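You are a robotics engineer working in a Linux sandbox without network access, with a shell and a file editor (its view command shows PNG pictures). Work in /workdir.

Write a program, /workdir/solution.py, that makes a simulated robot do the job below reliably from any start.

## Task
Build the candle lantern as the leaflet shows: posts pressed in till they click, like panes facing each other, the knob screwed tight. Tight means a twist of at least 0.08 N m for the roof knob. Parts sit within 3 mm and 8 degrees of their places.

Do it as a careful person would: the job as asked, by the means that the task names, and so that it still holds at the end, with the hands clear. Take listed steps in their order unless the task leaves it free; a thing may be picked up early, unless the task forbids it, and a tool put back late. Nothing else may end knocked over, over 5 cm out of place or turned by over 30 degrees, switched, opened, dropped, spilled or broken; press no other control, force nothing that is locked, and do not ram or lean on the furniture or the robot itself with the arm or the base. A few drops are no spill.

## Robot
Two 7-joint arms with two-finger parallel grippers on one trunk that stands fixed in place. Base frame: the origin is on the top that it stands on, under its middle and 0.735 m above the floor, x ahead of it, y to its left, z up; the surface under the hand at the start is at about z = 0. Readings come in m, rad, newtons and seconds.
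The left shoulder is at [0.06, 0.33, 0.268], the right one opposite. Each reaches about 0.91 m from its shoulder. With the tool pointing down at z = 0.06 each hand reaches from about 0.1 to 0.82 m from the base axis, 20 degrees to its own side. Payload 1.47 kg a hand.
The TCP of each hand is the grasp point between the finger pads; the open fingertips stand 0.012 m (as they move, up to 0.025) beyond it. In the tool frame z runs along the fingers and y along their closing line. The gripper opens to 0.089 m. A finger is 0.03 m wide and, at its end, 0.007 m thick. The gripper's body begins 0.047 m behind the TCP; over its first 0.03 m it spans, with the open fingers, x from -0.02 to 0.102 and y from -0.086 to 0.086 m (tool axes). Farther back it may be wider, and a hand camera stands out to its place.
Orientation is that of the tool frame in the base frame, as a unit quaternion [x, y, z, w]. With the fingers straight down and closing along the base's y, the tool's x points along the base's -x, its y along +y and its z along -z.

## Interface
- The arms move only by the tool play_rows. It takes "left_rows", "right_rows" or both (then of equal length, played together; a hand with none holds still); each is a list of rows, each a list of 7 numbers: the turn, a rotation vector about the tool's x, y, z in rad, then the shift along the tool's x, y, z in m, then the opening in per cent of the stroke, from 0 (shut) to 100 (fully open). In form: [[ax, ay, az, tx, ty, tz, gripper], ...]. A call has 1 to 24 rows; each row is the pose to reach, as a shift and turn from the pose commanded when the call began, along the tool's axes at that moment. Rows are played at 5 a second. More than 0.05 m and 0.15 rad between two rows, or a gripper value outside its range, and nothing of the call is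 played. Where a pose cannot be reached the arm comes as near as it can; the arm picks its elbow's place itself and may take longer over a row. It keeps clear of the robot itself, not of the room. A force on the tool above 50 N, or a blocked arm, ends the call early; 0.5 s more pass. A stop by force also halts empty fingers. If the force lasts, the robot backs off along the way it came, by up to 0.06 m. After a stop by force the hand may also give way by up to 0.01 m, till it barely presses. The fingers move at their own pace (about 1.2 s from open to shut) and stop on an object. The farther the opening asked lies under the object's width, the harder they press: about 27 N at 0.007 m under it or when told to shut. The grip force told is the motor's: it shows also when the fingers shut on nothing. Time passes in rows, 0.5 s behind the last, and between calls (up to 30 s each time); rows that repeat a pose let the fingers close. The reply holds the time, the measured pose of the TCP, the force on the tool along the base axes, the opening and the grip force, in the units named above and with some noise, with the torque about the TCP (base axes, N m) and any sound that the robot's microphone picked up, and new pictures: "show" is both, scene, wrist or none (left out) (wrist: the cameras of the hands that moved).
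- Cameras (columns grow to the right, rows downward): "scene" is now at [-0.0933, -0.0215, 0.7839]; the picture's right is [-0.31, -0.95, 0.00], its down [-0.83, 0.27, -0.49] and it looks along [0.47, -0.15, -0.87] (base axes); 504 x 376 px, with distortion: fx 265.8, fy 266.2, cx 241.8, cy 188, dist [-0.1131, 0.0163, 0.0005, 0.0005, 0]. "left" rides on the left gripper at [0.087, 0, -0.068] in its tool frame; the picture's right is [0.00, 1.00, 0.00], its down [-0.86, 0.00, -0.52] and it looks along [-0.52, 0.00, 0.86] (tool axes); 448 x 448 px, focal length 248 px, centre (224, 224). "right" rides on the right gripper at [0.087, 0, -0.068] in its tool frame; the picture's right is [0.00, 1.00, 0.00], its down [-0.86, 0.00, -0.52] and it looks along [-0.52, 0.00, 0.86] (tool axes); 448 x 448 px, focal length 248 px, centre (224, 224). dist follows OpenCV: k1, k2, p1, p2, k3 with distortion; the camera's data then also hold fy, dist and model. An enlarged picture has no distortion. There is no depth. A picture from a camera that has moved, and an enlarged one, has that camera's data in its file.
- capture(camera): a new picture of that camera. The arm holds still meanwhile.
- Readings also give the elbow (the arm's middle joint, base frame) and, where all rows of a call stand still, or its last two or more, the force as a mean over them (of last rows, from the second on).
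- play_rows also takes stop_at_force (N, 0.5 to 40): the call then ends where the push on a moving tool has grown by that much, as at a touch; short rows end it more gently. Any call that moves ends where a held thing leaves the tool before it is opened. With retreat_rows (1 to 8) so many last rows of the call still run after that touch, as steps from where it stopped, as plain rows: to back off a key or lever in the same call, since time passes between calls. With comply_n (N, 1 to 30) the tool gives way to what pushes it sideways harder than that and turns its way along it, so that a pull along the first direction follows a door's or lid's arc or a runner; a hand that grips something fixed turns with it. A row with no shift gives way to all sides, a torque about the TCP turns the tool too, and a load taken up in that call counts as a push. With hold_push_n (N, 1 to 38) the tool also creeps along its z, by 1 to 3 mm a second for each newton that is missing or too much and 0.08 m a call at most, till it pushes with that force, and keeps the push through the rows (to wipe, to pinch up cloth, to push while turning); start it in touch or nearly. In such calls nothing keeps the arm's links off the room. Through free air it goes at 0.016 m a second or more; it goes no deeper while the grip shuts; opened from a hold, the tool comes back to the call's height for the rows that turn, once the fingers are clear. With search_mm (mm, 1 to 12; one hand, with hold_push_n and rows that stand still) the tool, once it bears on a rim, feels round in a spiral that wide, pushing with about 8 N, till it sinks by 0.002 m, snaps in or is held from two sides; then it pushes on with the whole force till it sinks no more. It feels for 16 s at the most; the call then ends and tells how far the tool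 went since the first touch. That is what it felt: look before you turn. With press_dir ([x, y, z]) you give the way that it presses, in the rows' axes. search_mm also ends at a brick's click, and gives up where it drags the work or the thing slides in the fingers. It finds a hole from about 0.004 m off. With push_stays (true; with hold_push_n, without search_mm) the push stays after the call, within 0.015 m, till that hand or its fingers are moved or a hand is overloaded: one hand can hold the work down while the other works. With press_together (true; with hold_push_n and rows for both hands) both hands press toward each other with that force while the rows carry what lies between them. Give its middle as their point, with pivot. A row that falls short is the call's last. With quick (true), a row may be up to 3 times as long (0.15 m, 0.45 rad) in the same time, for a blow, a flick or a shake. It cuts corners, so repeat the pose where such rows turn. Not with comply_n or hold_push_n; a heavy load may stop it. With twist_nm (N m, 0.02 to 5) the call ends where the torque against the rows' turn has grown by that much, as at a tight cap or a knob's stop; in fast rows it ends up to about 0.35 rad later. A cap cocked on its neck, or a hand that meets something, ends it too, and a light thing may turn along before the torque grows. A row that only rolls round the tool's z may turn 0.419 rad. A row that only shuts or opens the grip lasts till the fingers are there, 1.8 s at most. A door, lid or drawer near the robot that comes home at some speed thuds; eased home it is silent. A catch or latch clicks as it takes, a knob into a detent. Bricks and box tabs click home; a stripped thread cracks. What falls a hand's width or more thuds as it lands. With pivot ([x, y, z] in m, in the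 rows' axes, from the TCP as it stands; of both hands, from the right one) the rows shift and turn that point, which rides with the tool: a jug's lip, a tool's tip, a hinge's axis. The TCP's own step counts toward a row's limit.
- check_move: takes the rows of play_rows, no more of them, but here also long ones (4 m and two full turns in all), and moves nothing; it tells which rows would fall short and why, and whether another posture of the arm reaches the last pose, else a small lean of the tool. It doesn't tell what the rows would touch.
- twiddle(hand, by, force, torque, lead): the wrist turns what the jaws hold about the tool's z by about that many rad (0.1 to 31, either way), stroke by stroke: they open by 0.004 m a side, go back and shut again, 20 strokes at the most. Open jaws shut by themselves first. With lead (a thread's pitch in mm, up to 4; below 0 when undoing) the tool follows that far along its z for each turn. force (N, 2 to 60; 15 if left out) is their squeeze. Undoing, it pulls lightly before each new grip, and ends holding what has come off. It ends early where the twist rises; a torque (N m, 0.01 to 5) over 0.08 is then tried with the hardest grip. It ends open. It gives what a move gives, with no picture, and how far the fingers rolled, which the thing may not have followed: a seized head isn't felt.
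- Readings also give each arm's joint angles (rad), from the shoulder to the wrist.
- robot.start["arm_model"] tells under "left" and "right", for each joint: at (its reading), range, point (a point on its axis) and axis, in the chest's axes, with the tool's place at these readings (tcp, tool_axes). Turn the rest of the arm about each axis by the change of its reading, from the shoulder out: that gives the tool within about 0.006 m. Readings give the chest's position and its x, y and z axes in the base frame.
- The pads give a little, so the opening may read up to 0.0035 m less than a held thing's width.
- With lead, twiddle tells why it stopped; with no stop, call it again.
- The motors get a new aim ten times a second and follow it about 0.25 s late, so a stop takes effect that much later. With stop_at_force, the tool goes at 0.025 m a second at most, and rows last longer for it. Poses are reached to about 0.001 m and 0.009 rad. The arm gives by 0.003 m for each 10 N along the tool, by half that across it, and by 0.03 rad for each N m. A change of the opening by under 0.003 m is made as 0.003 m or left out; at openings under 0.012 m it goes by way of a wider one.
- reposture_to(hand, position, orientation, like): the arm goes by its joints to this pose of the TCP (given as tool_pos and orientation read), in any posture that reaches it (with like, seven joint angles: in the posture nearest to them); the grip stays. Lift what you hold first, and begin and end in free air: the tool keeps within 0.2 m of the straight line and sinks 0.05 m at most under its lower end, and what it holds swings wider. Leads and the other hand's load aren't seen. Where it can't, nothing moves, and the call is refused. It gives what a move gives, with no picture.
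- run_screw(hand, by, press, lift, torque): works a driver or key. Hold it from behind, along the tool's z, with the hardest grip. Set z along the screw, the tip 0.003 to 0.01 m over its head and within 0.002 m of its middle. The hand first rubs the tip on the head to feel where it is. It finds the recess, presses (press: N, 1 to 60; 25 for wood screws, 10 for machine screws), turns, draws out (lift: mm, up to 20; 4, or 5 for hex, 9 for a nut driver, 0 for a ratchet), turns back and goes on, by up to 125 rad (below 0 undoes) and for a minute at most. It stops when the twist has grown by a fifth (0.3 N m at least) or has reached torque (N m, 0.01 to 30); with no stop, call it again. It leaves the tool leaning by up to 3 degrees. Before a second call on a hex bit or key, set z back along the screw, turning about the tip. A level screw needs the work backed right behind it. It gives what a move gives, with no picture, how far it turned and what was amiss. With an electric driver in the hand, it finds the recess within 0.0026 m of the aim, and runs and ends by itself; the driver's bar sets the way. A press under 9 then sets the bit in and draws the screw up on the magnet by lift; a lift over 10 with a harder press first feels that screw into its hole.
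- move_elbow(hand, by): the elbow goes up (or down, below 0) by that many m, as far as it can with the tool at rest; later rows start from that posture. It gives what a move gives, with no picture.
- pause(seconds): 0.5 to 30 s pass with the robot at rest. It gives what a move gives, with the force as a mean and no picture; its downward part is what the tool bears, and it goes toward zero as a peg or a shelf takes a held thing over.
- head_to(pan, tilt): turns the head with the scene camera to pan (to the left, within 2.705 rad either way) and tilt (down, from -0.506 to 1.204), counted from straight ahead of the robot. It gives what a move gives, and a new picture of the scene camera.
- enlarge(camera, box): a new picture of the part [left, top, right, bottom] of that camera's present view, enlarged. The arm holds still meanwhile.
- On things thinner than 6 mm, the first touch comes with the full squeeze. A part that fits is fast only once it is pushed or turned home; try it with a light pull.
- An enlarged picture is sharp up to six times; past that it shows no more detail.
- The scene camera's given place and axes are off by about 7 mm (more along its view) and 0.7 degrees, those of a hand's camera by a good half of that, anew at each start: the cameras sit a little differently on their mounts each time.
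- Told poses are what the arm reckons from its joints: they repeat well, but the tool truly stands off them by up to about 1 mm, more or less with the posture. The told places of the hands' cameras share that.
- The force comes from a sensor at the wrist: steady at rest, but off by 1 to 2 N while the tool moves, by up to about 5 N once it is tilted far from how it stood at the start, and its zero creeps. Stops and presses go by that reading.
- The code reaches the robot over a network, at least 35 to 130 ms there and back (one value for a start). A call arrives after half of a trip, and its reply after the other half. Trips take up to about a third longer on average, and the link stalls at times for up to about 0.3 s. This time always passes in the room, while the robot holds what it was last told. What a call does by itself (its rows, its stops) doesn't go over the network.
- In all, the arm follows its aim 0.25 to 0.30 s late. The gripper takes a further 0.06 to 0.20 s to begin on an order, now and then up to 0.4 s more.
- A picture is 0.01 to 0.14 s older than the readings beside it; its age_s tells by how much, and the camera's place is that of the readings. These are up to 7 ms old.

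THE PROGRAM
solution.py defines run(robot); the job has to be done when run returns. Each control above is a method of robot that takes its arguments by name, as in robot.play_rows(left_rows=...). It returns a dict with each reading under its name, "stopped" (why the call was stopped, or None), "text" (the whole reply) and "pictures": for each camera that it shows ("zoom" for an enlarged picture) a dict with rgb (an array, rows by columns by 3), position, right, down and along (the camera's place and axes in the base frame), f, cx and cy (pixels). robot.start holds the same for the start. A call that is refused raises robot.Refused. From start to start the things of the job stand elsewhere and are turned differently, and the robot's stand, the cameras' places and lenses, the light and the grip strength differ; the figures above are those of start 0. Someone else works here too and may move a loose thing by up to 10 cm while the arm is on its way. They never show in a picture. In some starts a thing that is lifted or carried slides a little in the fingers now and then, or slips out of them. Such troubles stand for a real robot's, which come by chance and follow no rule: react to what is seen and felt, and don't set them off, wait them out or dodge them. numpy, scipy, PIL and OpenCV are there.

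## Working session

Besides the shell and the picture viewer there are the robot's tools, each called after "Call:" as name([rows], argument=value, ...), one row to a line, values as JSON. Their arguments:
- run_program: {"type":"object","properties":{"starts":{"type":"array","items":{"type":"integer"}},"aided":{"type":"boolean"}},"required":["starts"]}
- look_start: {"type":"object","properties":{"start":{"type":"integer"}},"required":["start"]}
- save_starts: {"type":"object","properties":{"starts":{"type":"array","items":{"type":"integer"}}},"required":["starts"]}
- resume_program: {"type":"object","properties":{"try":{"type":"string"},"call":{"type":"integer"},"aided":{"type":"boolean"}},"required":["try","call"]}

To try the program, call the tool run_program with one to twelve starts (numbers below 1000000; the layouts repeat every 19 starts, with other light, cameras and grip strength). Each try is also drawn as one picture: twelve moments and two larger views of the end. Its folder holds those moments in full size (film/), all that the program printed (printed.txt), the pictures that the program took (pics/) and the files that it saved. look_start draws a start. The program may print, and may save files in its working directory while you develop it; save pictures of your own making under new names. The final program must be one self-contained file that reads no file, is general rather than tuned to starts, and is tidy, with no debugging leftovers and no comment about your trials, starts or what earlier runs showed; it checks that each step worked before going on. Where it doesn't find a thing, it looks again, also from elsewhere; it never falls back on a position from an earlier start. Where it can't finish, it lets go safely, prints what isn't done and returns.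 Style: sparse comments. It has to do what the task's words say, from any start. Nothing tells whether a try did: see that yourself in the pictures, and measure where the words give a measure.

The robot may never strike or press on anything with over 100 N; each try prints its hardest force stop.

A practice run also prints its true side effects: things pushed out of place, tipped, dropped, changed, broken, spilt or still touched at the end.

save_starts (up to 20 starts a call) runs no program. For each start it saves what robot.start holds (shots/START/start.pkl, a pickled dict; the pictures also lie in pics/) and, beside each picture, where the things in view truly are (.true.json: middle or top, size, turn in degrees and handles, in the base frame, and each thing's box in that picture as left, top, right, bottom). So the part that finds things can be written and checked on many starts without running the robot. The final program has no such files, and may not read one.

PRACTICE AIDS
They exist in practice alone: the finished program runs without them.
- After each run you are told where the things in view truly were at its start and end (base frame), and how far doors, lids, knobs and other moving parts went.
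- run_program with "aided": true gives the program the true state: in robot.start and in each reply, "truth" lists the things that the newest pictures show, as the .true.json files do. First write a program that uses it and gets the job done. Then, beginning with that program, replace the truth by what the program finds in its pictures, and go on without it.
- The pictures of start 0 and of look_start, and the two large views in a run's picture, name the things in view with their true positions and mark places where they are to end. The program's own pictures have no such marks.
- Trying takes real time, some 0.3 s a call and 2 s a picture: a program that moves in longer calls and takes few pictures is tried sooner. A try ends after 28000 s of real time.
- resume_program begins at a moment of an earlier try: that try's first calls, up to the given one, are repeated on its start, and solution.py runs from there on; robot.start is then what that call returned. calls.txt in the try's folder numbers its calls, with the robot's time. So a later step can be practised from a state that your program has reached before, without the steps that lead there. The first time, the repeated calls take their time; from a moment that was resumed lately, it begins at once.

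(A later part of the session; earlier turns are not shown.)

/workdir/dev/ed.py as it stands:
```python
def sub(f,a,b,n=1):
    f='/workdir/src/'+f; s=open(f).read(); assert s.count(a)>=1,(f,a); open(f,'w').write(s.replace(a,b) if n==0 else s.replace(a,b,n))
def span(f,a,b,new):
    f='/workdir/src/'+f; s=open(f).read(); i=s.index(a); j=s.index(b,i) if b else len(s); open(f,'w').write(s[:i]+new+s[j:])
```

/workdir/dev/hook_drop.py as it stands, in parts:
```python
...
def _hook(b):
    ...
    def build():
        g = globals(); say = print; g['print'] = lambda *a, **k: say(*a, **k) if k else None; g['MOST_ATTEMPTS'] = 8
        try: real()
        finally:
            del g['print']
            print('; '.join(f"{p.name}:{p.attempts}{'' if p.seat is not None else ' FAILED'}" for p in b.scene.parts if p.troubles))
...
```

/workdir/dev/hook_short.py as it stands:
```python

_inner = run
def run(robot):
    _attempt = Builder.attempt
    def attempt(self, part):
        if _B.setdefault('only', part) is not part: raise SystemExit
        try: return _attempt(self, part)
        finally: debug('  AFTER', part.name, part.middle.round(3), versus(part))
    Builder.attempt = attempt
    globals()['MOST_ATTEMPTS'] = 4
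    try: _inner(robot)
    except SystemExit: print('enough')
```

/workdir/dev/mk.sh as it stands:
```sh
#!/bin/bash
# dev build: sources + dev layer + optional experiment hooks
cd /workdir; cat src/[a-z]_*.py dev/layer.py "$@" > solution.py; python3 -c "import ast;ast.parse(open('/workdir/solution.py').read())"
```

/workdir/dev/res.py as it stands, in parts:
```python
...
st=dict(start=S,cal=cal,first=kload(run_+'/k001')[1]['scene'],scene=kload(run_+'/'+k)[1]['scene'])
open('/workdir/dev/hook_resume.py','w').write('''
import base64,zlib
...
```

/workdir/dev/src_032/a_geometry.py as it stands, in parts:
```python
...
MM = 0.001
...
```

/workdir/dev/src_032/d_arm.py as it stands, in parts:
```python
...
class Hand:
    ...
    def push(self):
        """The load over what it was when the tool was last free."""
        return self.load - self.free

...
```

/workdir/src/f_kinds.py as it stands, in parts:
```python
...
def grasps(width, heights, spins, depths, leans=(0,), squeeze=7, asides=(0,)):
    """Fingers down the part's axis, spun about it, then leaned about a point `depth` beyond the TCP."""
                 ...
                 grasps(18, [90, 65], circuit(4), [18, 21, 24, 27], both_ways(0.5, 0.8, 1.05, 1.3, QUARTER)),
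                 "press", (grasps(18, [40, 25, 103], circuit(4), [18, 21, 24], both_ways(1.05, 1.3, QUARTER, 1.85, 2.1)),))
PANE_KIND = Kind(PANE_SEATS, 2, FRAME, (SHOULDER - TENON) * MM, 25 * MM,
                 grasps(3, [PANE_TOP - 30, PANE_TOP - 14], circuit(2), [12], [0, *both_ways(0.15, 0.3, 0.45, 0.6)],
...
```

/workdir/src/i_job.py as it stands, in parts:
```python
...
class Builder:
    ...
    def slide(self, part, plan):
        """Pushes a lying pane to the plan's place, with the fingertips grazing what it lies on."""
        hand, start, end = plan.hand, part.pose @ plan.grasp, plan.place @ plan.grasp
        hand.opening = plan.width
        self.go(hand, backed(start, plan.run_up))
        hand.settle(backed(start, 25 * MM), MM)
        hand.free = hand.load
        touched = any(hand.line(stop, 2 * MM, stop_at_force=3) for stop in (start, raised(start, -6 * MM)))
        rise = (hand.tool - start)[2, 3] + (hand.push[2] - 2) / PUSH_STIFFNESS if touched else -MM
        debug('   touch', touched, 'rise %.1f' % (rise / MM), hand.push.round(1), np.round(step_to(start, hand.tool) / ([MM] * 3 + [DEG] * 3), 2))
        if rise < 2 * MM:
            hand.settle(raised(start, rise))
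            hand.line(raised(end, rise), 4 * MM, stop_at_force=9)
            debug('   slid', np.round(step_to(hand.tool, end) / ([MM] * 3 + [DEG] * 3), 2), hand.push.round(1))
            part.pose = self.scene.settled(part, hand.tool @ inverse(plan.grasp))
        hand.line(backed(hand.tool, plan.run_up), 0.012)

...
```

```bash
cd /workdir; d=$(ls -d runs/*_start231 | tail -1); grep -vE "plans|  find |seat|slant|sketch|PART|feel|ease" $d/log.txt | cut -c1-220
```

```text
 932    8    found orange pane p [611.9 -46.3  10.6] rv [51.7 91.3 91.7] support 0.60 TRUE off [ 0.3  0.2 -0.2] tilt 90
 932   21   plan orange pane right cost 11.45 STAGE slide p [  0.   26.2 -17.4] rv [   0.   130.4 -124.1] -> table p [666.3 -11.7  10.5] rv [75.6 58.3 58.3]
 960   39    touch True rise -1.4 [-0.6 -0.3  0.8  0.   0.  -0. ] [ 0.55  0.38 -0.82  0.34 -0.02 -0.3 ]
 966   49    slid [ 32.52  27.51  -0.42  -0.39  -0.52 -27.61] [-0.2  0.9  4.9  0.1 -0.  -0. ]
 967   51   AFTER orange pane [ 0.682 -0.02   0.011] TRUE off [10.9 -6.8  0.2] tilt 90
 979   60    found orange pane p [626.8 -34.7  11.2] rv [54.1 88.5 87.7] support 0.63 TRUE off [0.1 0.3 0.1] tilt 90
1006   81    found orange pane p [626.7 -34.7  10.5] rv [54.6 88.1 88.4] support 0.54 TRUE off [ 0.1  0.4 -0.3] tilt 90
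1006   91   plan orange pane left cost 18.11 STAGE slide p [-8.  28.3 97. ] rv [ 32.3 -32.3  85.7] -> table p [610.6 -33.5  10.5] rv [61.5 80.2 80.2]
1032  114    touch True rise -2.1 [-0.5  0.3  0.2 -0.  -0.  -0.1] [-0.59  0.   -1.26  0.24  0.04  0.06]
1037  123    slid [-1.54 -1.99  0.71 -0.17  0.27 -0.31] [ 2.2  2.5  4.8  0.  -0.1 -0. ]
1039  125   AFTER orange pane [ 0.66  -0.019  0.011] TRUE off [ 8.1  0.2 -0.2] tilt 90
1055  137    found orange pane p [604.4 -31.6  10.8] rv [61.3 80.7 80.6] support 0.56 TRUE off [ 0.1  0.8 -0.3] tilt 90
1083  158    found orange pane p [604.4 -31.6  10.9] rv [61.1 80.9 80.5] support 0.53 TRUE off [ 0.1  0.8 -0.3] tilt 90
1083  164   plan orange pane right cost 13.56 STAGE slide p [ -8.   28.8 110.4] rv [ 56.5 -56.5  76.6] -> table p [543.6 -32.3  10.5] rv [67.2 72.4 72.4]
1101  176    touch True rise -0.9 [-0.8 -0.5  1.2  0.   0.   0. ] [ 0.31 -0.05 -0.55  0.01  0.08 -0.19]
1108  189    slid [-1.13 -0.32  0.48 -0.02  0.3  -0.24] [ 3.5  0.8  3.9 -0.  -0.   0. ]
1110  191   AFTER orange pane [ 0.594 -0.029  0.011] TRUE off [ 2.2 -0.5 -0.2] tilt 90
1122  201    found orange pane p [543.9 -31.3  11.3] rv [67.5 72.9 72.3] support 0.67 TRUE off [ 1.2  0.6 -0.1] tilt 90
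1122  202   plan orange pane right cost 7.64 STAGE hand over p [-0.  17.3  9. ] rv [ 69.3  69.3 -69.3] -> table p [420. -40. 250.] rv [ -0.   68.9 166.3]
1128  207    confirm orange pane moved 1.4 support 0.78 p [543.4 -31.3  10.1] rv [66.8 72.3 72.6]
1135  214    at grasp [-0.24 -0.21  0.55 -0.29 -0.    0.18] [-0.9   0.6   0.   -0.09 -0.16  0.  ]
1137  218    gripped 0.0739 16.4 [-1.2   1.8   3.3  -0.15 -0.08 -0.04]
1152  240      hold [-0.34  0.19  0.14 -0.19  0.23  0.17 -0.61 -1.55 -1.28] support 0.65
1152  240      hold [-0.67  0.19 -0.19 -0.24  0.24  0.19 -0.15 -1.53 -1.28] support 0.67
1152  240    in hand orange pane [-0.67  0.19 -0.19 -0.24  0.24  0.19 -0.15 -1.53 -1.28] support 0.67 0.67
1159  249    confirm orange pane moved 2.1 support 0.77 p [421.2 -40.8 249.9] rv [  -0.2  -69.4 -165.6]
1164  256    at grasp [-0.66 -0.14  0.39  0.17 -0.12 -0.03] [ 1.    0.5  -0.5  -0.1   0.13 -0.12]
1165  258    gripped 0.0033 25.0 [ 1.1   0.5  -0.3  -0.06  0.07 -0.22]
1177  275      hold [ 0.32 -0.22 -0.03  0.09  0.02 -0.05 -0.67 -0.64  0.94] support 0.67
1177  275      hold [ 0.73 -0.22 -0.37  0.07 -0.39 -0.07 -0.28 -0.83  0.86] support 0.68
1177  275      hold [ 0.31 -0.22 -0.13  0.09  0.03 -0.05 -0.56 -0.63  0.93] support 0.67
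1177  275      hold [ 0.72 -0.22 -1.75  0.07 -0.39 -0.07  1.11 -0.82  0.85] support 0.68
1177  275      hold [-0.06 -0.16 -0.02  0.11  0.02 -0.07 20.47 -0.33  0.1 ] support 0.45
1177  275      hold [ 0.2  -0.16  1.29  0.11 -0.41 -0.12 30.06 -0.46  1.32] support 0.47
1177  275      hold [-0.31 -0.15 -0.01  0.12  0.22 -0.08 31.43 -0.13 -0.65] support 0.46
1177  275      hold [ 0.25 -0.16 -0.09  0.11 -0.5  -0.12 31.46 -0.49  1.31] support 0.47
1177  275      hold [ 0.3  -0.16  0.    0.11  0.23 -0.12 42.24 -0.64 -0.81] support 0.44
1177  275      hold [ 0.82 -0.16 -0.05  0.11  0.89 -0.14 41.7  -1.09 -1.04] support 0.45
1177  275    in hand orange pane [ 0.32 -0.22 -0.03  0.09  0.02 -0.05 -0.67 -0.64  0.94] support 0.67 0.67
1177  275    guide [ 0.31  0.13 -0.16 -0.    0.    0.09] support 0.42 p [461.2 -29.5   9.1] rv [-0.  -0.   0.4]
1201  319    lowered [-0.09  0.24 -0.13  0.43 -0.14  0.04] [-1.2   0.6   3.7   0.05 -0.13 -0.02] 
1206  327    confirm orange pane moved 0.4 support 0.79 p [461.   12.6  29.3] rv [  -0.    -0.1 -179.8]
1206  327   AFTER orange pane [0.461 0.013 0.079] TRUE off [ 1.   0.6 -0.2] tilt 180
```

```bash
cd /workdir/dev && cat > /tmp/e.py <<'EOF'
import sys; sys.path.insert(0,'/workdir/dev')
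from ed import *
sub('i_job.py',"(hand.push[2] - 2) / PUSH","(hand.push[2] - 1.5) / PUSH")
sub('i_job.py',"4 * MM, stop_at_force=9)\n","4 * MM, stop_at_force=10)\n")
EOF
python3 /tmp/e.py; OMP_NUM_THREADS=1 python3 res.py 033_start235 k027; cd ..; dev/mk.sh dev/hook_resume.py dev/hook_short.py
```

```text
{'left': array([-0.0001,  0.0001,  0.0008]), 'right': array([ 0.0001, -0.0001, -0.0002])}
```

Call:
resume_program(try="033_start235", call=354, aided=true)

```text
start 235: the program ran to its end; ended at 784 s after 104 calls; force stops 0; side effects: none; picture: runs/037_start235/film.png
truly, at the start (base frame, m): red candle middle [0.257, 0.142, 0.014], turned -175.0 degrees; orange lantern pane middle [0.62, -0.092, 0.059], turned 0.0 degrees; orange lantern pane middle [0.735, 0.038, 0.059], turned 0.0 degrees; white lantern pane middle [0.735, -0.092, 0.059], turned 0.0 degrees; white lantern pane middle [0.62, 0.038, 0.059], turned 0.0 degrees; lantern roof middle [0.2, -0.08, 0.035], turned 0.0 degrees; lantern post middle [0.16, 0.055, 0.071], turned 0.0 degrees; lantern post middle [0.22, 0.055, 0.071], turned 0.0 degrees; lantern post middle [0.28, 0.055, 0.071], turned 0.0 degrees; lantern post middle [0.34, 0.055, 0.071], turned 0.0 degrees; roof knob middle [0.325, -0.13, 0.025], turned 0.0 degrees; lantern base middle [0.46, -0.03, 0.022], turned 0.0 degrees; green work board middle [0.46, -0.02, 0.014], turned 0.0 degrees; lantern leaflet middle [0.758, 0.26, 0.133], turned 4.0 degrees
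truly, at the end (base frame, m): red candle middle [0.459, -0.03, 0.038], turned 121.0 degrees; orange lantern pane middle [0.459, 0.012, 0.079], turned 0.0 degrees; orange lantern pane middle [0.459, -0.072, 0.079], turned -180.0 degrees; white lantern pane middle [0.735, -0.093, 0.058], turned 0.0 degrees; white lantern pane middle [0.62, 0.037, 0.058], turned 0.0 degrees; lantern roof middle [0.2, -0.08, 0.035], turned 0.0 degrees; lantern post middle [0.502, 0.012, 0.077], turned -90.0 degrees; lantern post middle [0.502, -0.072, 0.077], turned -90.0 degrees; lantern post middle [0.418, 0.012, 0.077], turned 0.0 degrees; lantern post middle [0.418, -0.072, 0.077], turned 0.0 degrees; roof knob middle [0.325, -0.13, 0.025], turned 0.0 degrees; lantern base middle [0.46, -0.03, 0.022], turned 0.0 degrees; green work board middle [0.46, -0.02, 0.014], turned 0.0 degrees; lantern leaflet middle [0.758, 0.26, 0.133], turned 4.0 degrees
enough
```

```bash
cd /workdir; d=$(ls -d runs/*_start235 | tail -1); grep -vE "plans|  find |seat|slant|sketch|PART|feel|ease|hold" $d/log.txt | cut -c1-220
```

```text
 611    9    found orange pane p [719.3  98.7  10.6] rv [69.  69.4 69.8] support 0.50 TRUE off [-0.2  0.  -0.2] tilt 90
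 645   41    found orange pane p [818.6  99.6  10.8] rv [ 69.8 -68.8 -69. ] support 0.51 TRUE off [ 0.1  0.1 -0.3] tilt 90
 658   54    found orange pane p [719.7  98.5  10.7] rv [69.1 69.6 70.2] support 0.50 TRUE off [ 0.2  0.2 -0.1] tilt 90
 658   57   plan orange pane left cost 11.16 STAGE slide p [ -0.   29.6 102.8] rv [ 43.4 -43.4  82.2] -> table p [619.7  97.1  10.5] rv [68.9 69.9 69.9]
 680   76    touch True rise -2.0 [ 0.1  0.3  0.3 -0.   0.   0. ] [ 0.04  0.15 -1.49  0.25  0.08 -0.11]
 689   95    slid [-1.16 -0.33  0.99  0.2   0.17  0.13] [ 4.2  0.1  4.9  0.  -0.1 -0. ]
 691   98   AFTER orange pane [0.67  0.098 0.011] TRUE off [ 5.4  1.1 -0.5] tilt 90
 701  108    found orange pane p [615.8  96.   11. ] rv [68.7 70.5 70.1] support 0.70 TRUE off [ 0.2  0.2 -0.2] tilt 90
 701  108   plan orange pane left cost 7.12 STAGE hand over p [ 0.  17.3 70. ] rv [ 69.3 -69.3  69.3] -> table p [420.  40. 250.] rv [45.  0. -0.]
 709  114    confirm orange pane moved 1.0 support 0.83 p [615.5  95.7  10.6] rv [69.  70.4 70. ]
 715  122    at grasp [ 0.21  0.41  0.69  0.16  0.15 -0.16] [ 0.3   0.5  -0.1  -0.08  0.04  0.01]
 717  126    gripped 0.0741 16.0 [ 0.2  -1.    2.1  -0.23  0.04 -0.03]
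 727  144    in hand orange pane [-0.32  0.26 -0.19  0.   -0.11  0.2   0.08  1.58 -0.81] support 0.69 0.69
 734  156    confirm orange pane moved 0.8 support 0.83 p [419.9  40.6 249.4] rv [45.   0.2 -0.1]
 739  163    at grasp [-0.57 -0.44  0.19 -0.   -0.05 -0.17] [-1.9   2.7   1.2  -0.36 -0.23 -0.2 ]
 740  165    gripped 0.003 24.6 [-2.2   2.7   1.3  -0.39 -0.31 -0.16]
 755  188    in hand orange pane [ 0.19  0.42 -0.03  0.01 -0.01  0.48 -0.58  0.81 -0.12] support 0.62 0.62
 755  189    guide [ 0.41  0.01 -0.01 -0.    0.   -0.07] support 0.38 p [460.  -30.5   9.1] rv [-0.  -0.  -0.3]
 779  235    lowered [0.42 0.38 0.36 0.36 0.13 0.36] [-0.4  -1.3   4.4  -0.08  0.18  0.  ] 
 784  244    confirm orange pane moved 1.0 support 0.81 p [459.5 -72.2  29.9] rv [-0. -0. -0.]
 784  244   AFTER orange pane [ 0.46  -0.072  0.079] TRUE off [ 0.5 -0.2  0.4] tilt 0
```

```bash
cd /workdir && sed -n 135,240p src/a_geometry.py; cat src/c_vision.py; dev/final.sh; cp dev/final_026.py solution.py
```

```text
                    self.edges.append((*self.points[np.delete(corners, k)], a, b, a @ b < 0.8))

    def distance(self, points):
        return (points @ self.planes[:, :3].T + self.planes[:, 3]).max(-1)


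def square(half, z, at=(0, 0)):
    hx, hy = np.broadcast_to(half, 2)
    return [MM * np.array([at[0] + i * hx, at[1] + j * hy, z]) for i, j in ((1, 1), (-1, 1), (-1, -1), (1, -1))]


def circle(radius, z, at=(0, 0), sides=32):
    return [MM * (np.array([*at, z]) + radius * compass(a)) for a in circuit(sides)]


def block(x, y, z, colour=None):
    return Solid(MM * np.array(list(itertools.product(x, y, z))), colour)


def lathe(profile, colour=None, sides=32):
    return Solid([p for radius, z in profile for p in circle(radius, z, sides=sides)], colour)


def marking(loop, normal=UP):
    return [(a, b, normal, normal, True) for a, b in zip(loop, loop[1:] + loop[:1])]


def along_edges(edges, spacing, least=1):
    samples = []
    for a, b, n1, n2, crease in edges:
        count = int(np.clip(round(norm(b - a) / spacing), 1, 40))
        shares = (np.arange(count) + 0.5) / count if count >= least else np.linspace(0.3, 0.7, least)
        samples += [(a + t * (b - a), unit(b - a), n1, n2, crease) for t in shares]
    return [np.array(column) for column in zip(*samples)]


class Shape:
    """Solids and markings as pictures show them; `bulk` is a plainer body for collisions and colours.

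    `rests` lists how it can lie on a top, each as (attitude, range of headings, number of headings to try).
    Edges are sampled at `spacing`, and short ones `least` times. After one of the moves in `twins` it looks
    almost as before; the small patch of the `telltale` colour then shows the difference.
    """

    def __init__(self, solids, markings=(), spacing=2 * MM, least=1, bulk=None, rests=(), glints=(), twins=(),
                 telltale=None):
        self.solids, self.bulk, self.twins, self.telltale = solids, bulk or solids, twins, telltale
        self.rests = [spin(z=span * k / count) @ attitude for attitude, span, count in rests for k in range(count)]
        self.colours = {s.colour for s in self.bulk} | set(glints)
        self.points = np.vstack([s.points for s in self.bulk])
        self.middle = (self.points.min(0) + self.points.max(0)) / 2
        self.radius = norm(self.points - self.middle).max()
        self.at, self.tangent, self.n1, self.n2, self.crease = along_edges(
            [e for s in solids for e in s.edges] + list(markings), spacing, least)
        skin = np.r_[self.points, along_edges([e for s in self.bulk for e in s.edges], 7 * MM)[0]]
        self.skin = skin[np.unique((skin / (4 * MM)).round(), axis=0, return_index=True)[1]]

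    def distance(self, points):
        return np.min([s.distance(points) for s in self.bulk], axis=0)

    @functools.lru_cache(None)
    def surface(self, count):
        """Evenly spread points on the coloured outside: places, normals, colours and the area of each."""
        triangles = np.concatenate([s.triangles for s in self.bulk])
        normals = np.concatenate([s.normals for s in self.bulk])
        colours = np.array([s.colour or "" for s in self.bulk for _ in s.normals])
        a, b, c = np.swapaxes(triangles, 0, 1)
        areas = np.cumsum(norm(np.cross(b - a, c - a)) / 2 * np.where(colours == self.telltale, 8, colours != ""))
        index = np.arange(count) + 0.5
        face = np.searchsorted(areas, index / count * areas[-1])
        u, v = np.outer((0.7548777, 0.5698403), index) % 1
        u, v = np.where(u + v > 1, (1 - u, 1 - v), (u, v))
        places = a[face] + u[:, None] * (b - a)[face] + v[:, None] * (c - a)[face]
        outside = self.distance(places + 1e-4 * normals[face]) > 0
        return places[outside], normals[face][outside], colours[face][outside], areas[-1] / count


def blocked(eye, points, solids, grow):
    """Which sight lines from the eye to the points cross one of the solids."""
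    hit = np.zeros(len(points), bool)
    for solid in solids:
        start = solid.planes[:, :3] @ eye + solid.planes[:, 3] - grow
        rate = (points - eye) @ solid.planes[:, :3].T
        rate[np.abs(rate) < 1e-12] = 1e-12
        t = -start / rate
        hit |= np.where(rate < 0, t, 0).max(1, initial=0) < np.where(rate > 0, t, 1).min(1, initial=1)
    return hit


def gap(shape, poses, other, place, far=0.04):
    """The room between two shapes, for each pose of the first; no more than `far`."""
    relative = inverse(place) @ poses
    room = np.full(len(poses), far)
    for A, B, M in ((shape, other, relative), (other, shape, inverse(relative))):
        near = np.flatnonzero(B.distance(carry(M, A.middle)) < A.radius + far)
        points = carry(M[near], A.skin)
        close = (np.abs(points - B.middle) < B.points.max(0) - B.middle + far).all(-1)
        np.minimum.at(room, near[np.nonzero(close)[0]], B.distance(points[close]))
    return room


# ---------------------------------------------------------------- pictures

BOARD_GREEN = np.array([-0.34, 0.0, -0.14])
WORK_AREA = np.array([(0.02, -0.4), (0.95, 0.39)])


def ramp(value, low, high):
    return np.clip((value - low) / (high - low), 0, 1)


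def colour_cast(views):
    """A camera's colour error, judged by the board's green."""
    pixels = np.log(np.concatenate([view.soft.reshape(-1, 3) for view in views]) + 4)
    hues = pixels - pixels[:, 1:2]
    green = (hues[:, 0] < -0.12) & (hues[:, 2] < 0.03) & (pixels[:, 1] > np.log(45))
    return np.median(hues[green], axis=0) - BOARD_GREEN if green.sum() > 500 else np.zeros(3)


class View:
    """A picture with its camera. `mount` and `cast` are that camera's corrections, shared by all its views."""

    def __init__(self, picture, mount, cast, covers=()):
        self.rgb = np.asarray(picture["rgb"])
        axes = np.array([picture[k] for k in ("right", "down", "along")], float).T
        self.told = pose(picture["position"], Rotation.from_matrix(axes).as_matrix())
        self.mount, self.cast, self.covers = mount, cast, list(covers)
        self.f = float(picture["f"])
        self.centre = np.array([picture["cx"], picture["cy"]], float) - 0.5
        self.size = np.array(self.rgb.shape[1::-1])
        self.soft = cv2.GaussianBlur(self.rgb.astype(np.float32), (0, 0), 0.7)

    @property
    def camera(self):
        return self.told @ self.mount

    def colours(self):
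        """For each of the kit's colours, how much each pixel is of it, from 0 to 1."""
        r, g, b = np.moveaxis(np.log(self.soft + 4) - self.cast.astype(np.float32), -1, 0)
        warm, cool, light = r - g, b - g, np.exp(g)
        green = ramp(-warm, 0.12, 0.22)
        yellow = ramp(-cool - 0.6 * np.maximum(warm - 0.35, 0), 0.42, 0.6)
        red = ramp(warm, 0.4, 0.55) * ramp(cool, -0.06, 0)
        glare = ramp(warm + 0.9 * cool, 0.05, 0.11) * ramp(warm, 0.08, 0.13) * ramp(light, 75, 95)
        brown = np.maximum(ramp(warm, 0.3, 0.4), glare) * (1 - red) * (1 - yellow)
        paper = ramp(-warm, -0.2, -0.13) * (1 - green) * (1 - glare) * ramp(light, 45, 65)
        white = paper * ramp(-cool, 0.01, 0.05) * (1 - ramp(self.soft[..., 0], 235, 248) * ramp(-cool, 0.05, 0.09) / 2)
        either = np.maximum.reduce([yellow, red, brown]) / 2
        return dict(green=np.maximum(green, np.maximum(either, paper / 2)), paper=np.maximum(paper, either),
                    yellow=yellow, red=red, brown=brown, white=white)

    def work_area(self):
        pixels = np.moveaxis(np.mgrid[:self.size[1], :self.size[0]][::-1], 0, -1)
        rays = np.dstack([pixels - self.centre, np.full(self.size[::-1], self.f)]) @ self.camera[:3, :3].T
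        ground = self.camera[:2, 3] + rays[..., :2] * self.camera[2, 3] / np.maximum(-rays[..., 2:], 1e-6)
        return ((ground > WORK_AREA[0]) & (ground < WORK_AREA[1])).all(-1)

    def pixel(self, local):
        return local[..., :2] / np.maximum(local[..., 2:], 5 * MM) * self.f + self.centre

    def project(self, points):
        return self.pixel(carry(inverse(self.camera), points))

    def contains(self, pixels, margin=0):
        return ((pixels >= margin) & (pixels <= self.size - 1 - margin)).all(-1)

    def uncovered(self, others):
        """1 where the picture shows the work area, and neither the gripper nor one of the others; else 0."""
        mask = self.work_area.astype(np.uint8)
        for shape, place in self.covers + list(others):
            for solid in shape.solids:
                local = carry(inverse(self.camera) @ place, solid.points)
                if local[:, 2].max() > 0.03:
                    outline = cv2.convexHull(self.pixel(local).round().astype(np.int32))
                    cv2.fillConvexPoly(mask, outline, 0)
                    cv2.polylines(mask, [outline], True, 0, int(2 + self.f * 3 * MM / max(local[:, 2].mean(), 0.1)))
        mask[int(self.centre[1] + 0.6 * self.f):] = 0
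        return mask


def visible_edges(view, shape, T, camera, others):
    eye = carry(inverse(T), camera[:3, 3])
    sight = unit(eye - shape.at)
    facing1, facing2 = (sight * shape.n1).sum(1) > 0, (sight * shape.n2).sum(1) > 0
    local = carry(inverse(camera) @ T, shape.at)
    index = np.flatnonzero(((facing1 != facing2) | (facing1 & shape.crease)) & (local[:, 2] > 0.02)
                           & view.contains(view.pixel(local), 3)
                           & (np.abs((sight * shape.tangent).sum(1)) < 0.985))
    index = index[~blocked(eye, shape.at[index], shape.solids, -0.05 * MM)]
    for other, place in view.covers + list(others):
        to_other = inverse(place) @ T
        points = shape.at[index] + 1.5 * MM * sight[index]
        index = index[~blocked(carry(to_other, eye), carry(to_other, points), other.solids, 0.4 * MM)]
    return index


def edge_peaks(view, pixels, normals, reach, count=6):
    """The strongest colour steps along each normal: their offsets in pixels and strengths from 0 to 1."""
    steps = np.arange(-reach - 2, reach + 3)
    line = pixels[:, None] + steps[None, :, None] * normals[:, None]
    along = normals[:, None, ::-1] * [1, -1]
    profile = 0
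    for side in (-3, -1.5, 0, 1.5, 3):
        grid = (line + side * along).astype(np.float32)
        profile = profile + cv2.remap(view.soft, grid, None, cv2.INTER_LINEAR, borderMode=cv2.BORDER_REPLICATE) / 5
    step = profile[:, 2:] - profile[:, :-2]
    light = step.mean(-1, keepdims=True)
    slope = np.sqrt(light[..., 0] ** 2 + 4 * ((step - light) ** 2).sum(-1))
    before, here, after = slope[:, :-2], slope[:, 1:-1], slope[:, 2:]
    floor = np.maximum(0.05 * (profile[:, 2:-2].mean(-1) + 12), 2.5 * np.percentile(slope, 30))
    strength = np.where((here >= before) & (here > after), here ** 2 / (here ** 2 + floor ** 2), 0)
    offset = steps[2:-2] + np.clip(0.5 * (before - after) / np.minimum(before - 2 * here + after, -1e-3), -1, 1)
    best = np.argsort(-strength * (1 - 0.3 * np.abs(steps[2:-2]) / reach), axis=1)[:, :count]
    return np.take_along_axis(offset, best, 1), np.take_along_axis(strength, best, 1)


def fit_edges(views, shape, place, sigma, others=(), rounds=3, starts=40):
    """Finds the parameters that lay the shape's edges on the pictures' edges.

    place(x, view) gives the shape's pose and the camera's; x is 0 +- sigma beforehand.
    Returns x and the share of the edges that the pictures bear out.
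    """
    sigma = np.array(sigma, float)
    size = len(sigma)
    x, support = np.zeros(size), 0.0
    random = np.random.default_rng(0)
    for spread in [1.0, 0.3, 0.1, 0.05, 0.05][:rounds]:
        rows = []
        for view in views:
            T, camera = place(x * sigma, view)
            index = visible_edges(view, shape, T, camera, others)
            if len(index) == 0:
                continue
            at, M = shape.at[index], inverse(camera) @ T
            pixels = view.pixel(carry(M, at))
            normals = unit(view.pixel(carry(M, at + 1e-4 * shape.tangent[index])) - pixels)[:, ::-1] * [1, -1]
            slopes = []
            for step in 0.01 * np.eye(size):
                T, camera = place((x + step) * sigma, view)
                slopes.append(((view.pixel(carry(inverse(camera) @ T, at)) - pixels) * normals).sum(1) / 0.01)
            J = np.array(slopes).T
            reach = int(np.clip(2.5 * spread * np.percentile(norm(J), 80), 5, 70))
            blur = np.maximum(0.7, 0.12 * MM * view.f / carry(M, at)[:, 2])
            rows.append((J, blur, *edge_peaks(view, pixels, normals, reach)))
        if sum(len(r[0]) for r in rows) < 4:
            return x * sigma, 0.0
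        J, blur, offset, strength = (np.concatenate(r).astype(np.float32) for r in zip(*rows))
        trust = min(1.0, 60 / len(J))
        steps = random.normal(size=(starts if spread > 0.2 else 6, size)) * spread
        steps[0] = 0
        pairs = (J[:, :, None] * J[:, None, :]).reshape(len(J), -1)
        for wide in (0.3, 0.2, 0.14, 0.1, 0.07, 0.04, 0.02, 0.01, 0, 0):
            width = blur + wide * spread * norm(J)
            miss = (offset - (steps.astype(np.float32) @ J.T)[..., None]) / width[:, None]
            match = strength / (1 + miss ** 2 / 2) ** 2
            nearest = match.argmax(-1)
            weight = match.max(-1) * trust / width ** 2
            target = offset[np.arange(len(J)), nearest]
            system = (weight @ pairs).reshape(-1, size, size) + np.eye(size)
            steps = np.linalg.solve(system, ((weight * target) @ J - x)[..., None])[..., 0]
        score = match.max(-1).sum(1) * trust - ((x + steps) ** 2).sum(1) / 2
        best = score.argmax()
        x, support = x + steps[best], float(match[best].max(-1).mean())
    return x * sigma, support


def refine(views, shape, T, sigma, others=(), **options):
    """The pose near T that the pictures show; sigma is its doubt in mm and degrees."""
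    doubt = np.r_[np.array(sigma[:3]) * MM, np.radians(sigma[3:])]
    x, support = fit_edges(views, shape, lambda x, view: (nudged(T, x, shape.middle), view.camera),
                           doubt + 1e-6, others, **options)
    return nudged(T, x, shape.middle), support


def calibrate(views, mount, base, others):
    """Corrects a camera's mount by views of the base from several sides; returns the base's pose and the support."""
    for doubt, starts in ((1.0, 200), (0.5, 100), (0.2, 40)):
        def moved(x):
            return nudged(base, np.r_[x[:3], 0, 0, x[3]])

        def remounted(x):
            return pose(x[4:7], turn(x[7:]))

        sigma = doubt * np.r_[[5 * MM] * 3, DEG, [6 * MM] * 3, [0.6 * DEG] * 3]
        x, support = fit_edges(views, BASE, lambda x, view: (moved(x), view.camera @ remounted(x)), sigma, others,
                               starts=starts)
        base, mount[:] = moved(x), mount @ remounted(x)
    return base, support


def measure_hold(views, side_view, shape, tool, held, width, firm):
    """The pose of a held shape in the tool's frame. It may have slid down, and may have shifted and turned too."""
    pads, down = carry(inverse(held), (0, 0, 0.012)), -tool[2, :3]
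    depth = tip_reach(width) - carry(held, shape.points)[:, 2].min()

    def hold(x, slid):
        return shifted(nudged(held, x[:6], pads), (x[6] + slid) * down)

    def place(slid, x, view):
        return tool @ hold(x, slid), view.camera @ pose((*x[7:], 0)) if view is side_view else view.camera

    best, most = held, 0.2
    for slid in np.arange(-18 * MM if shape is POST and not firm else 2 * MM, max(depth, 3 * MM), 10 * MM):
        for shift, swing, cost in (((0.7, 0.3, 0.5), (0.4, 0.7, 0.4), 0), ((3, 0.6, 2), (3, 5, 1.5), 0.1 * firm)):
            sigma = np.r_[np.multiply(shift, MM), np.radians(swing), 5 * MM, 1.5 * MM, 1.5 * MM]
            x, support = fit_edges(views + [side_view] * bool(side_view), shape, functools.partial(place, slid), sigma,
                                   starts=80)
            merit = support - cost - 0.02 * (abs(slid) > 5 * MM)
            debug('     hold', np.round((x + slid * np.eye(9)[6]) / ([MM] * 3 + [DEG] * 3 + [MM] * 3), 2), 'support %.2f' % support, level=2)
            if merit > most:
                best, most = hold(x, slid), merit
                debug(None, _B.update(hold=(np.round((x + slid * np.eye(9)[6]) / ([MM] * 3 + [DEG] * 3 + [MM] * 3), 2), 'support %.2f %.2f' % (support, merit))))
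    debug('   in hand', _B.get('part'), *_B['hold'], level=2)
    return best


def hangs_down(views, pane):
    """Whether the pose of a pane has it upside down: by the slant of its leaves if it has any, else by its tilt."""
    x, z = np.meshgrid(np.arange(-23.5, 24), np.arange(20.5, PANE_TOP - 20))
    face = carry(pane, MM * np.dstack([x, 0 * x, z]))
    slant, contrast = 0, 1e-9
    for view in views:
        up, across = np.gradient(cv2.remap(view.soft[..., 0].copy(), view.project(face).astype(np.float32), None,
                                           cv2.INTER_LINEAR))
        slant, contrast = slant + (np.sign(x) * up * across).sum(), contrast + (up ** 2 + across ** 2).sum()
    debug('   slant %.2f' % (slant / contrast))
    return slant / contrast > 0.08 * pane[2, 2]


class Evidence:
    """Rates poses of a shape by how much of its colours they cover in some views."""

    def __init__(self, views, shape, others):
        self.views, self.shape = views, shape
        self.places, self.normals, colours, self.area = shape.surface(400)
        names, self.layer = np.unique(colours, return_inverse=True)
        self.maps = []
        for view in views:
            layers, bare = [], view.uncovered(others)
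            for name in names:
                alike = [(other, place) for other, place in others if other.colours & {name, None}]
                layers.append(np.maximum(2 * view.colours[name] - 1, -1.0 * bare) * view.uncovered(alike))
            self.maps.append(np.pad(layers, ((0, 0), (1, 1), (1, 1))))

    def rate(self, poses, every=1):
        """The area that agrees less the area that doesn't, and the area seen, summed over the views."""
        places, normals, layer = self.places[::every], self.normals[::every], self.layer[::every]
        gain, seen = np.zeros((2, len(poses)))
        for view, layers in zip(self.views, self.maps):
            M = (inverse(view.camera) @ poses).astype(np.float32)
            R, at = M[:, :3, :3], M[:, :3, 3]
            x, y, z = (R[:, k] @ places.T.astype(np.float32) + at[:, k, None] for k in range(3))
            facing = np.maximum(0, -np.einsum("nij,ni->nj", R, unit(carry(M, self.shape.middle))) @ normals.T)
            scale = view.f / np.maximum(z, 5 * MM)
            columns, rows = ((v * scale + c + 1.5).clip(0, n + 1).astype(int)
                             for v, c, n in zip((x, y), view.centre, view.size))
            value = layers[layer, rows, columns] * facing
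            gain += value.sum(1)
            seen += np.abs(value).sum(1)
        return gain * self.area * every, seen * self.area * every

    def promise(self, poses, every=1):
        """A rating that forgives much, for poses that are only roughly right."""
        gain, seen = self.rate(poses, every)
        return gain + 0.45 * seen

    def improve(self, T, spread, settle):
        """Climbs from T by random steps that shrink; `settle` keeps the tried poses out of the top."""
        random = np.random.default_rng(0)
        best = T[None]
        for scale in np.geomspace(1, 0.08, 14):
            steps = random.normal(size=(120, 6)) * spread * scale * (random.random((120, 6)) < 0.6)
            tried = np.r_[best, settle(nudged(best[np.arange(120) % len(best)], steps, self.shape.middle))]
            best = tried[np.argsort(-self.rate(tried)[0])[:5]]
        return best[0]


long 962 123
1813 lines
```

```bash
cd /workdir/dev && cat > /tmp/e.py <<'EOF'
import sys; sys.path.insert(0,'/workdir/dev')
from ed import *
sub('f_kinds.py','''"press", (grasps(18, [40, 25, 103]''','''"press",
                 (grasps(18, [40, 25, 103]''')
EOF
python3 /tmp/e.py; cd ..; dev/final.sh; rm -rf dev/src_038; cp -r src dev/src_038; sed -i "s/^_P = .*/_P = {'candle': 0.0, 'post': 0.0, 'orange pane': 0.8, 'white pane': 0.7, 'roof': 0.2, 'knob': 0.0}/; s/g\['MOST_ATTEMPTS'\] = 8/g['MOST_ATTEMPTS'] = 9/" dev/hook_drop.py; dev/mk.sh dev/hook_drop.py; df -h /workdir | tail -1
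```

```text
1814 lines
/dev/vda        252G  9.7G   72G  12% /
```

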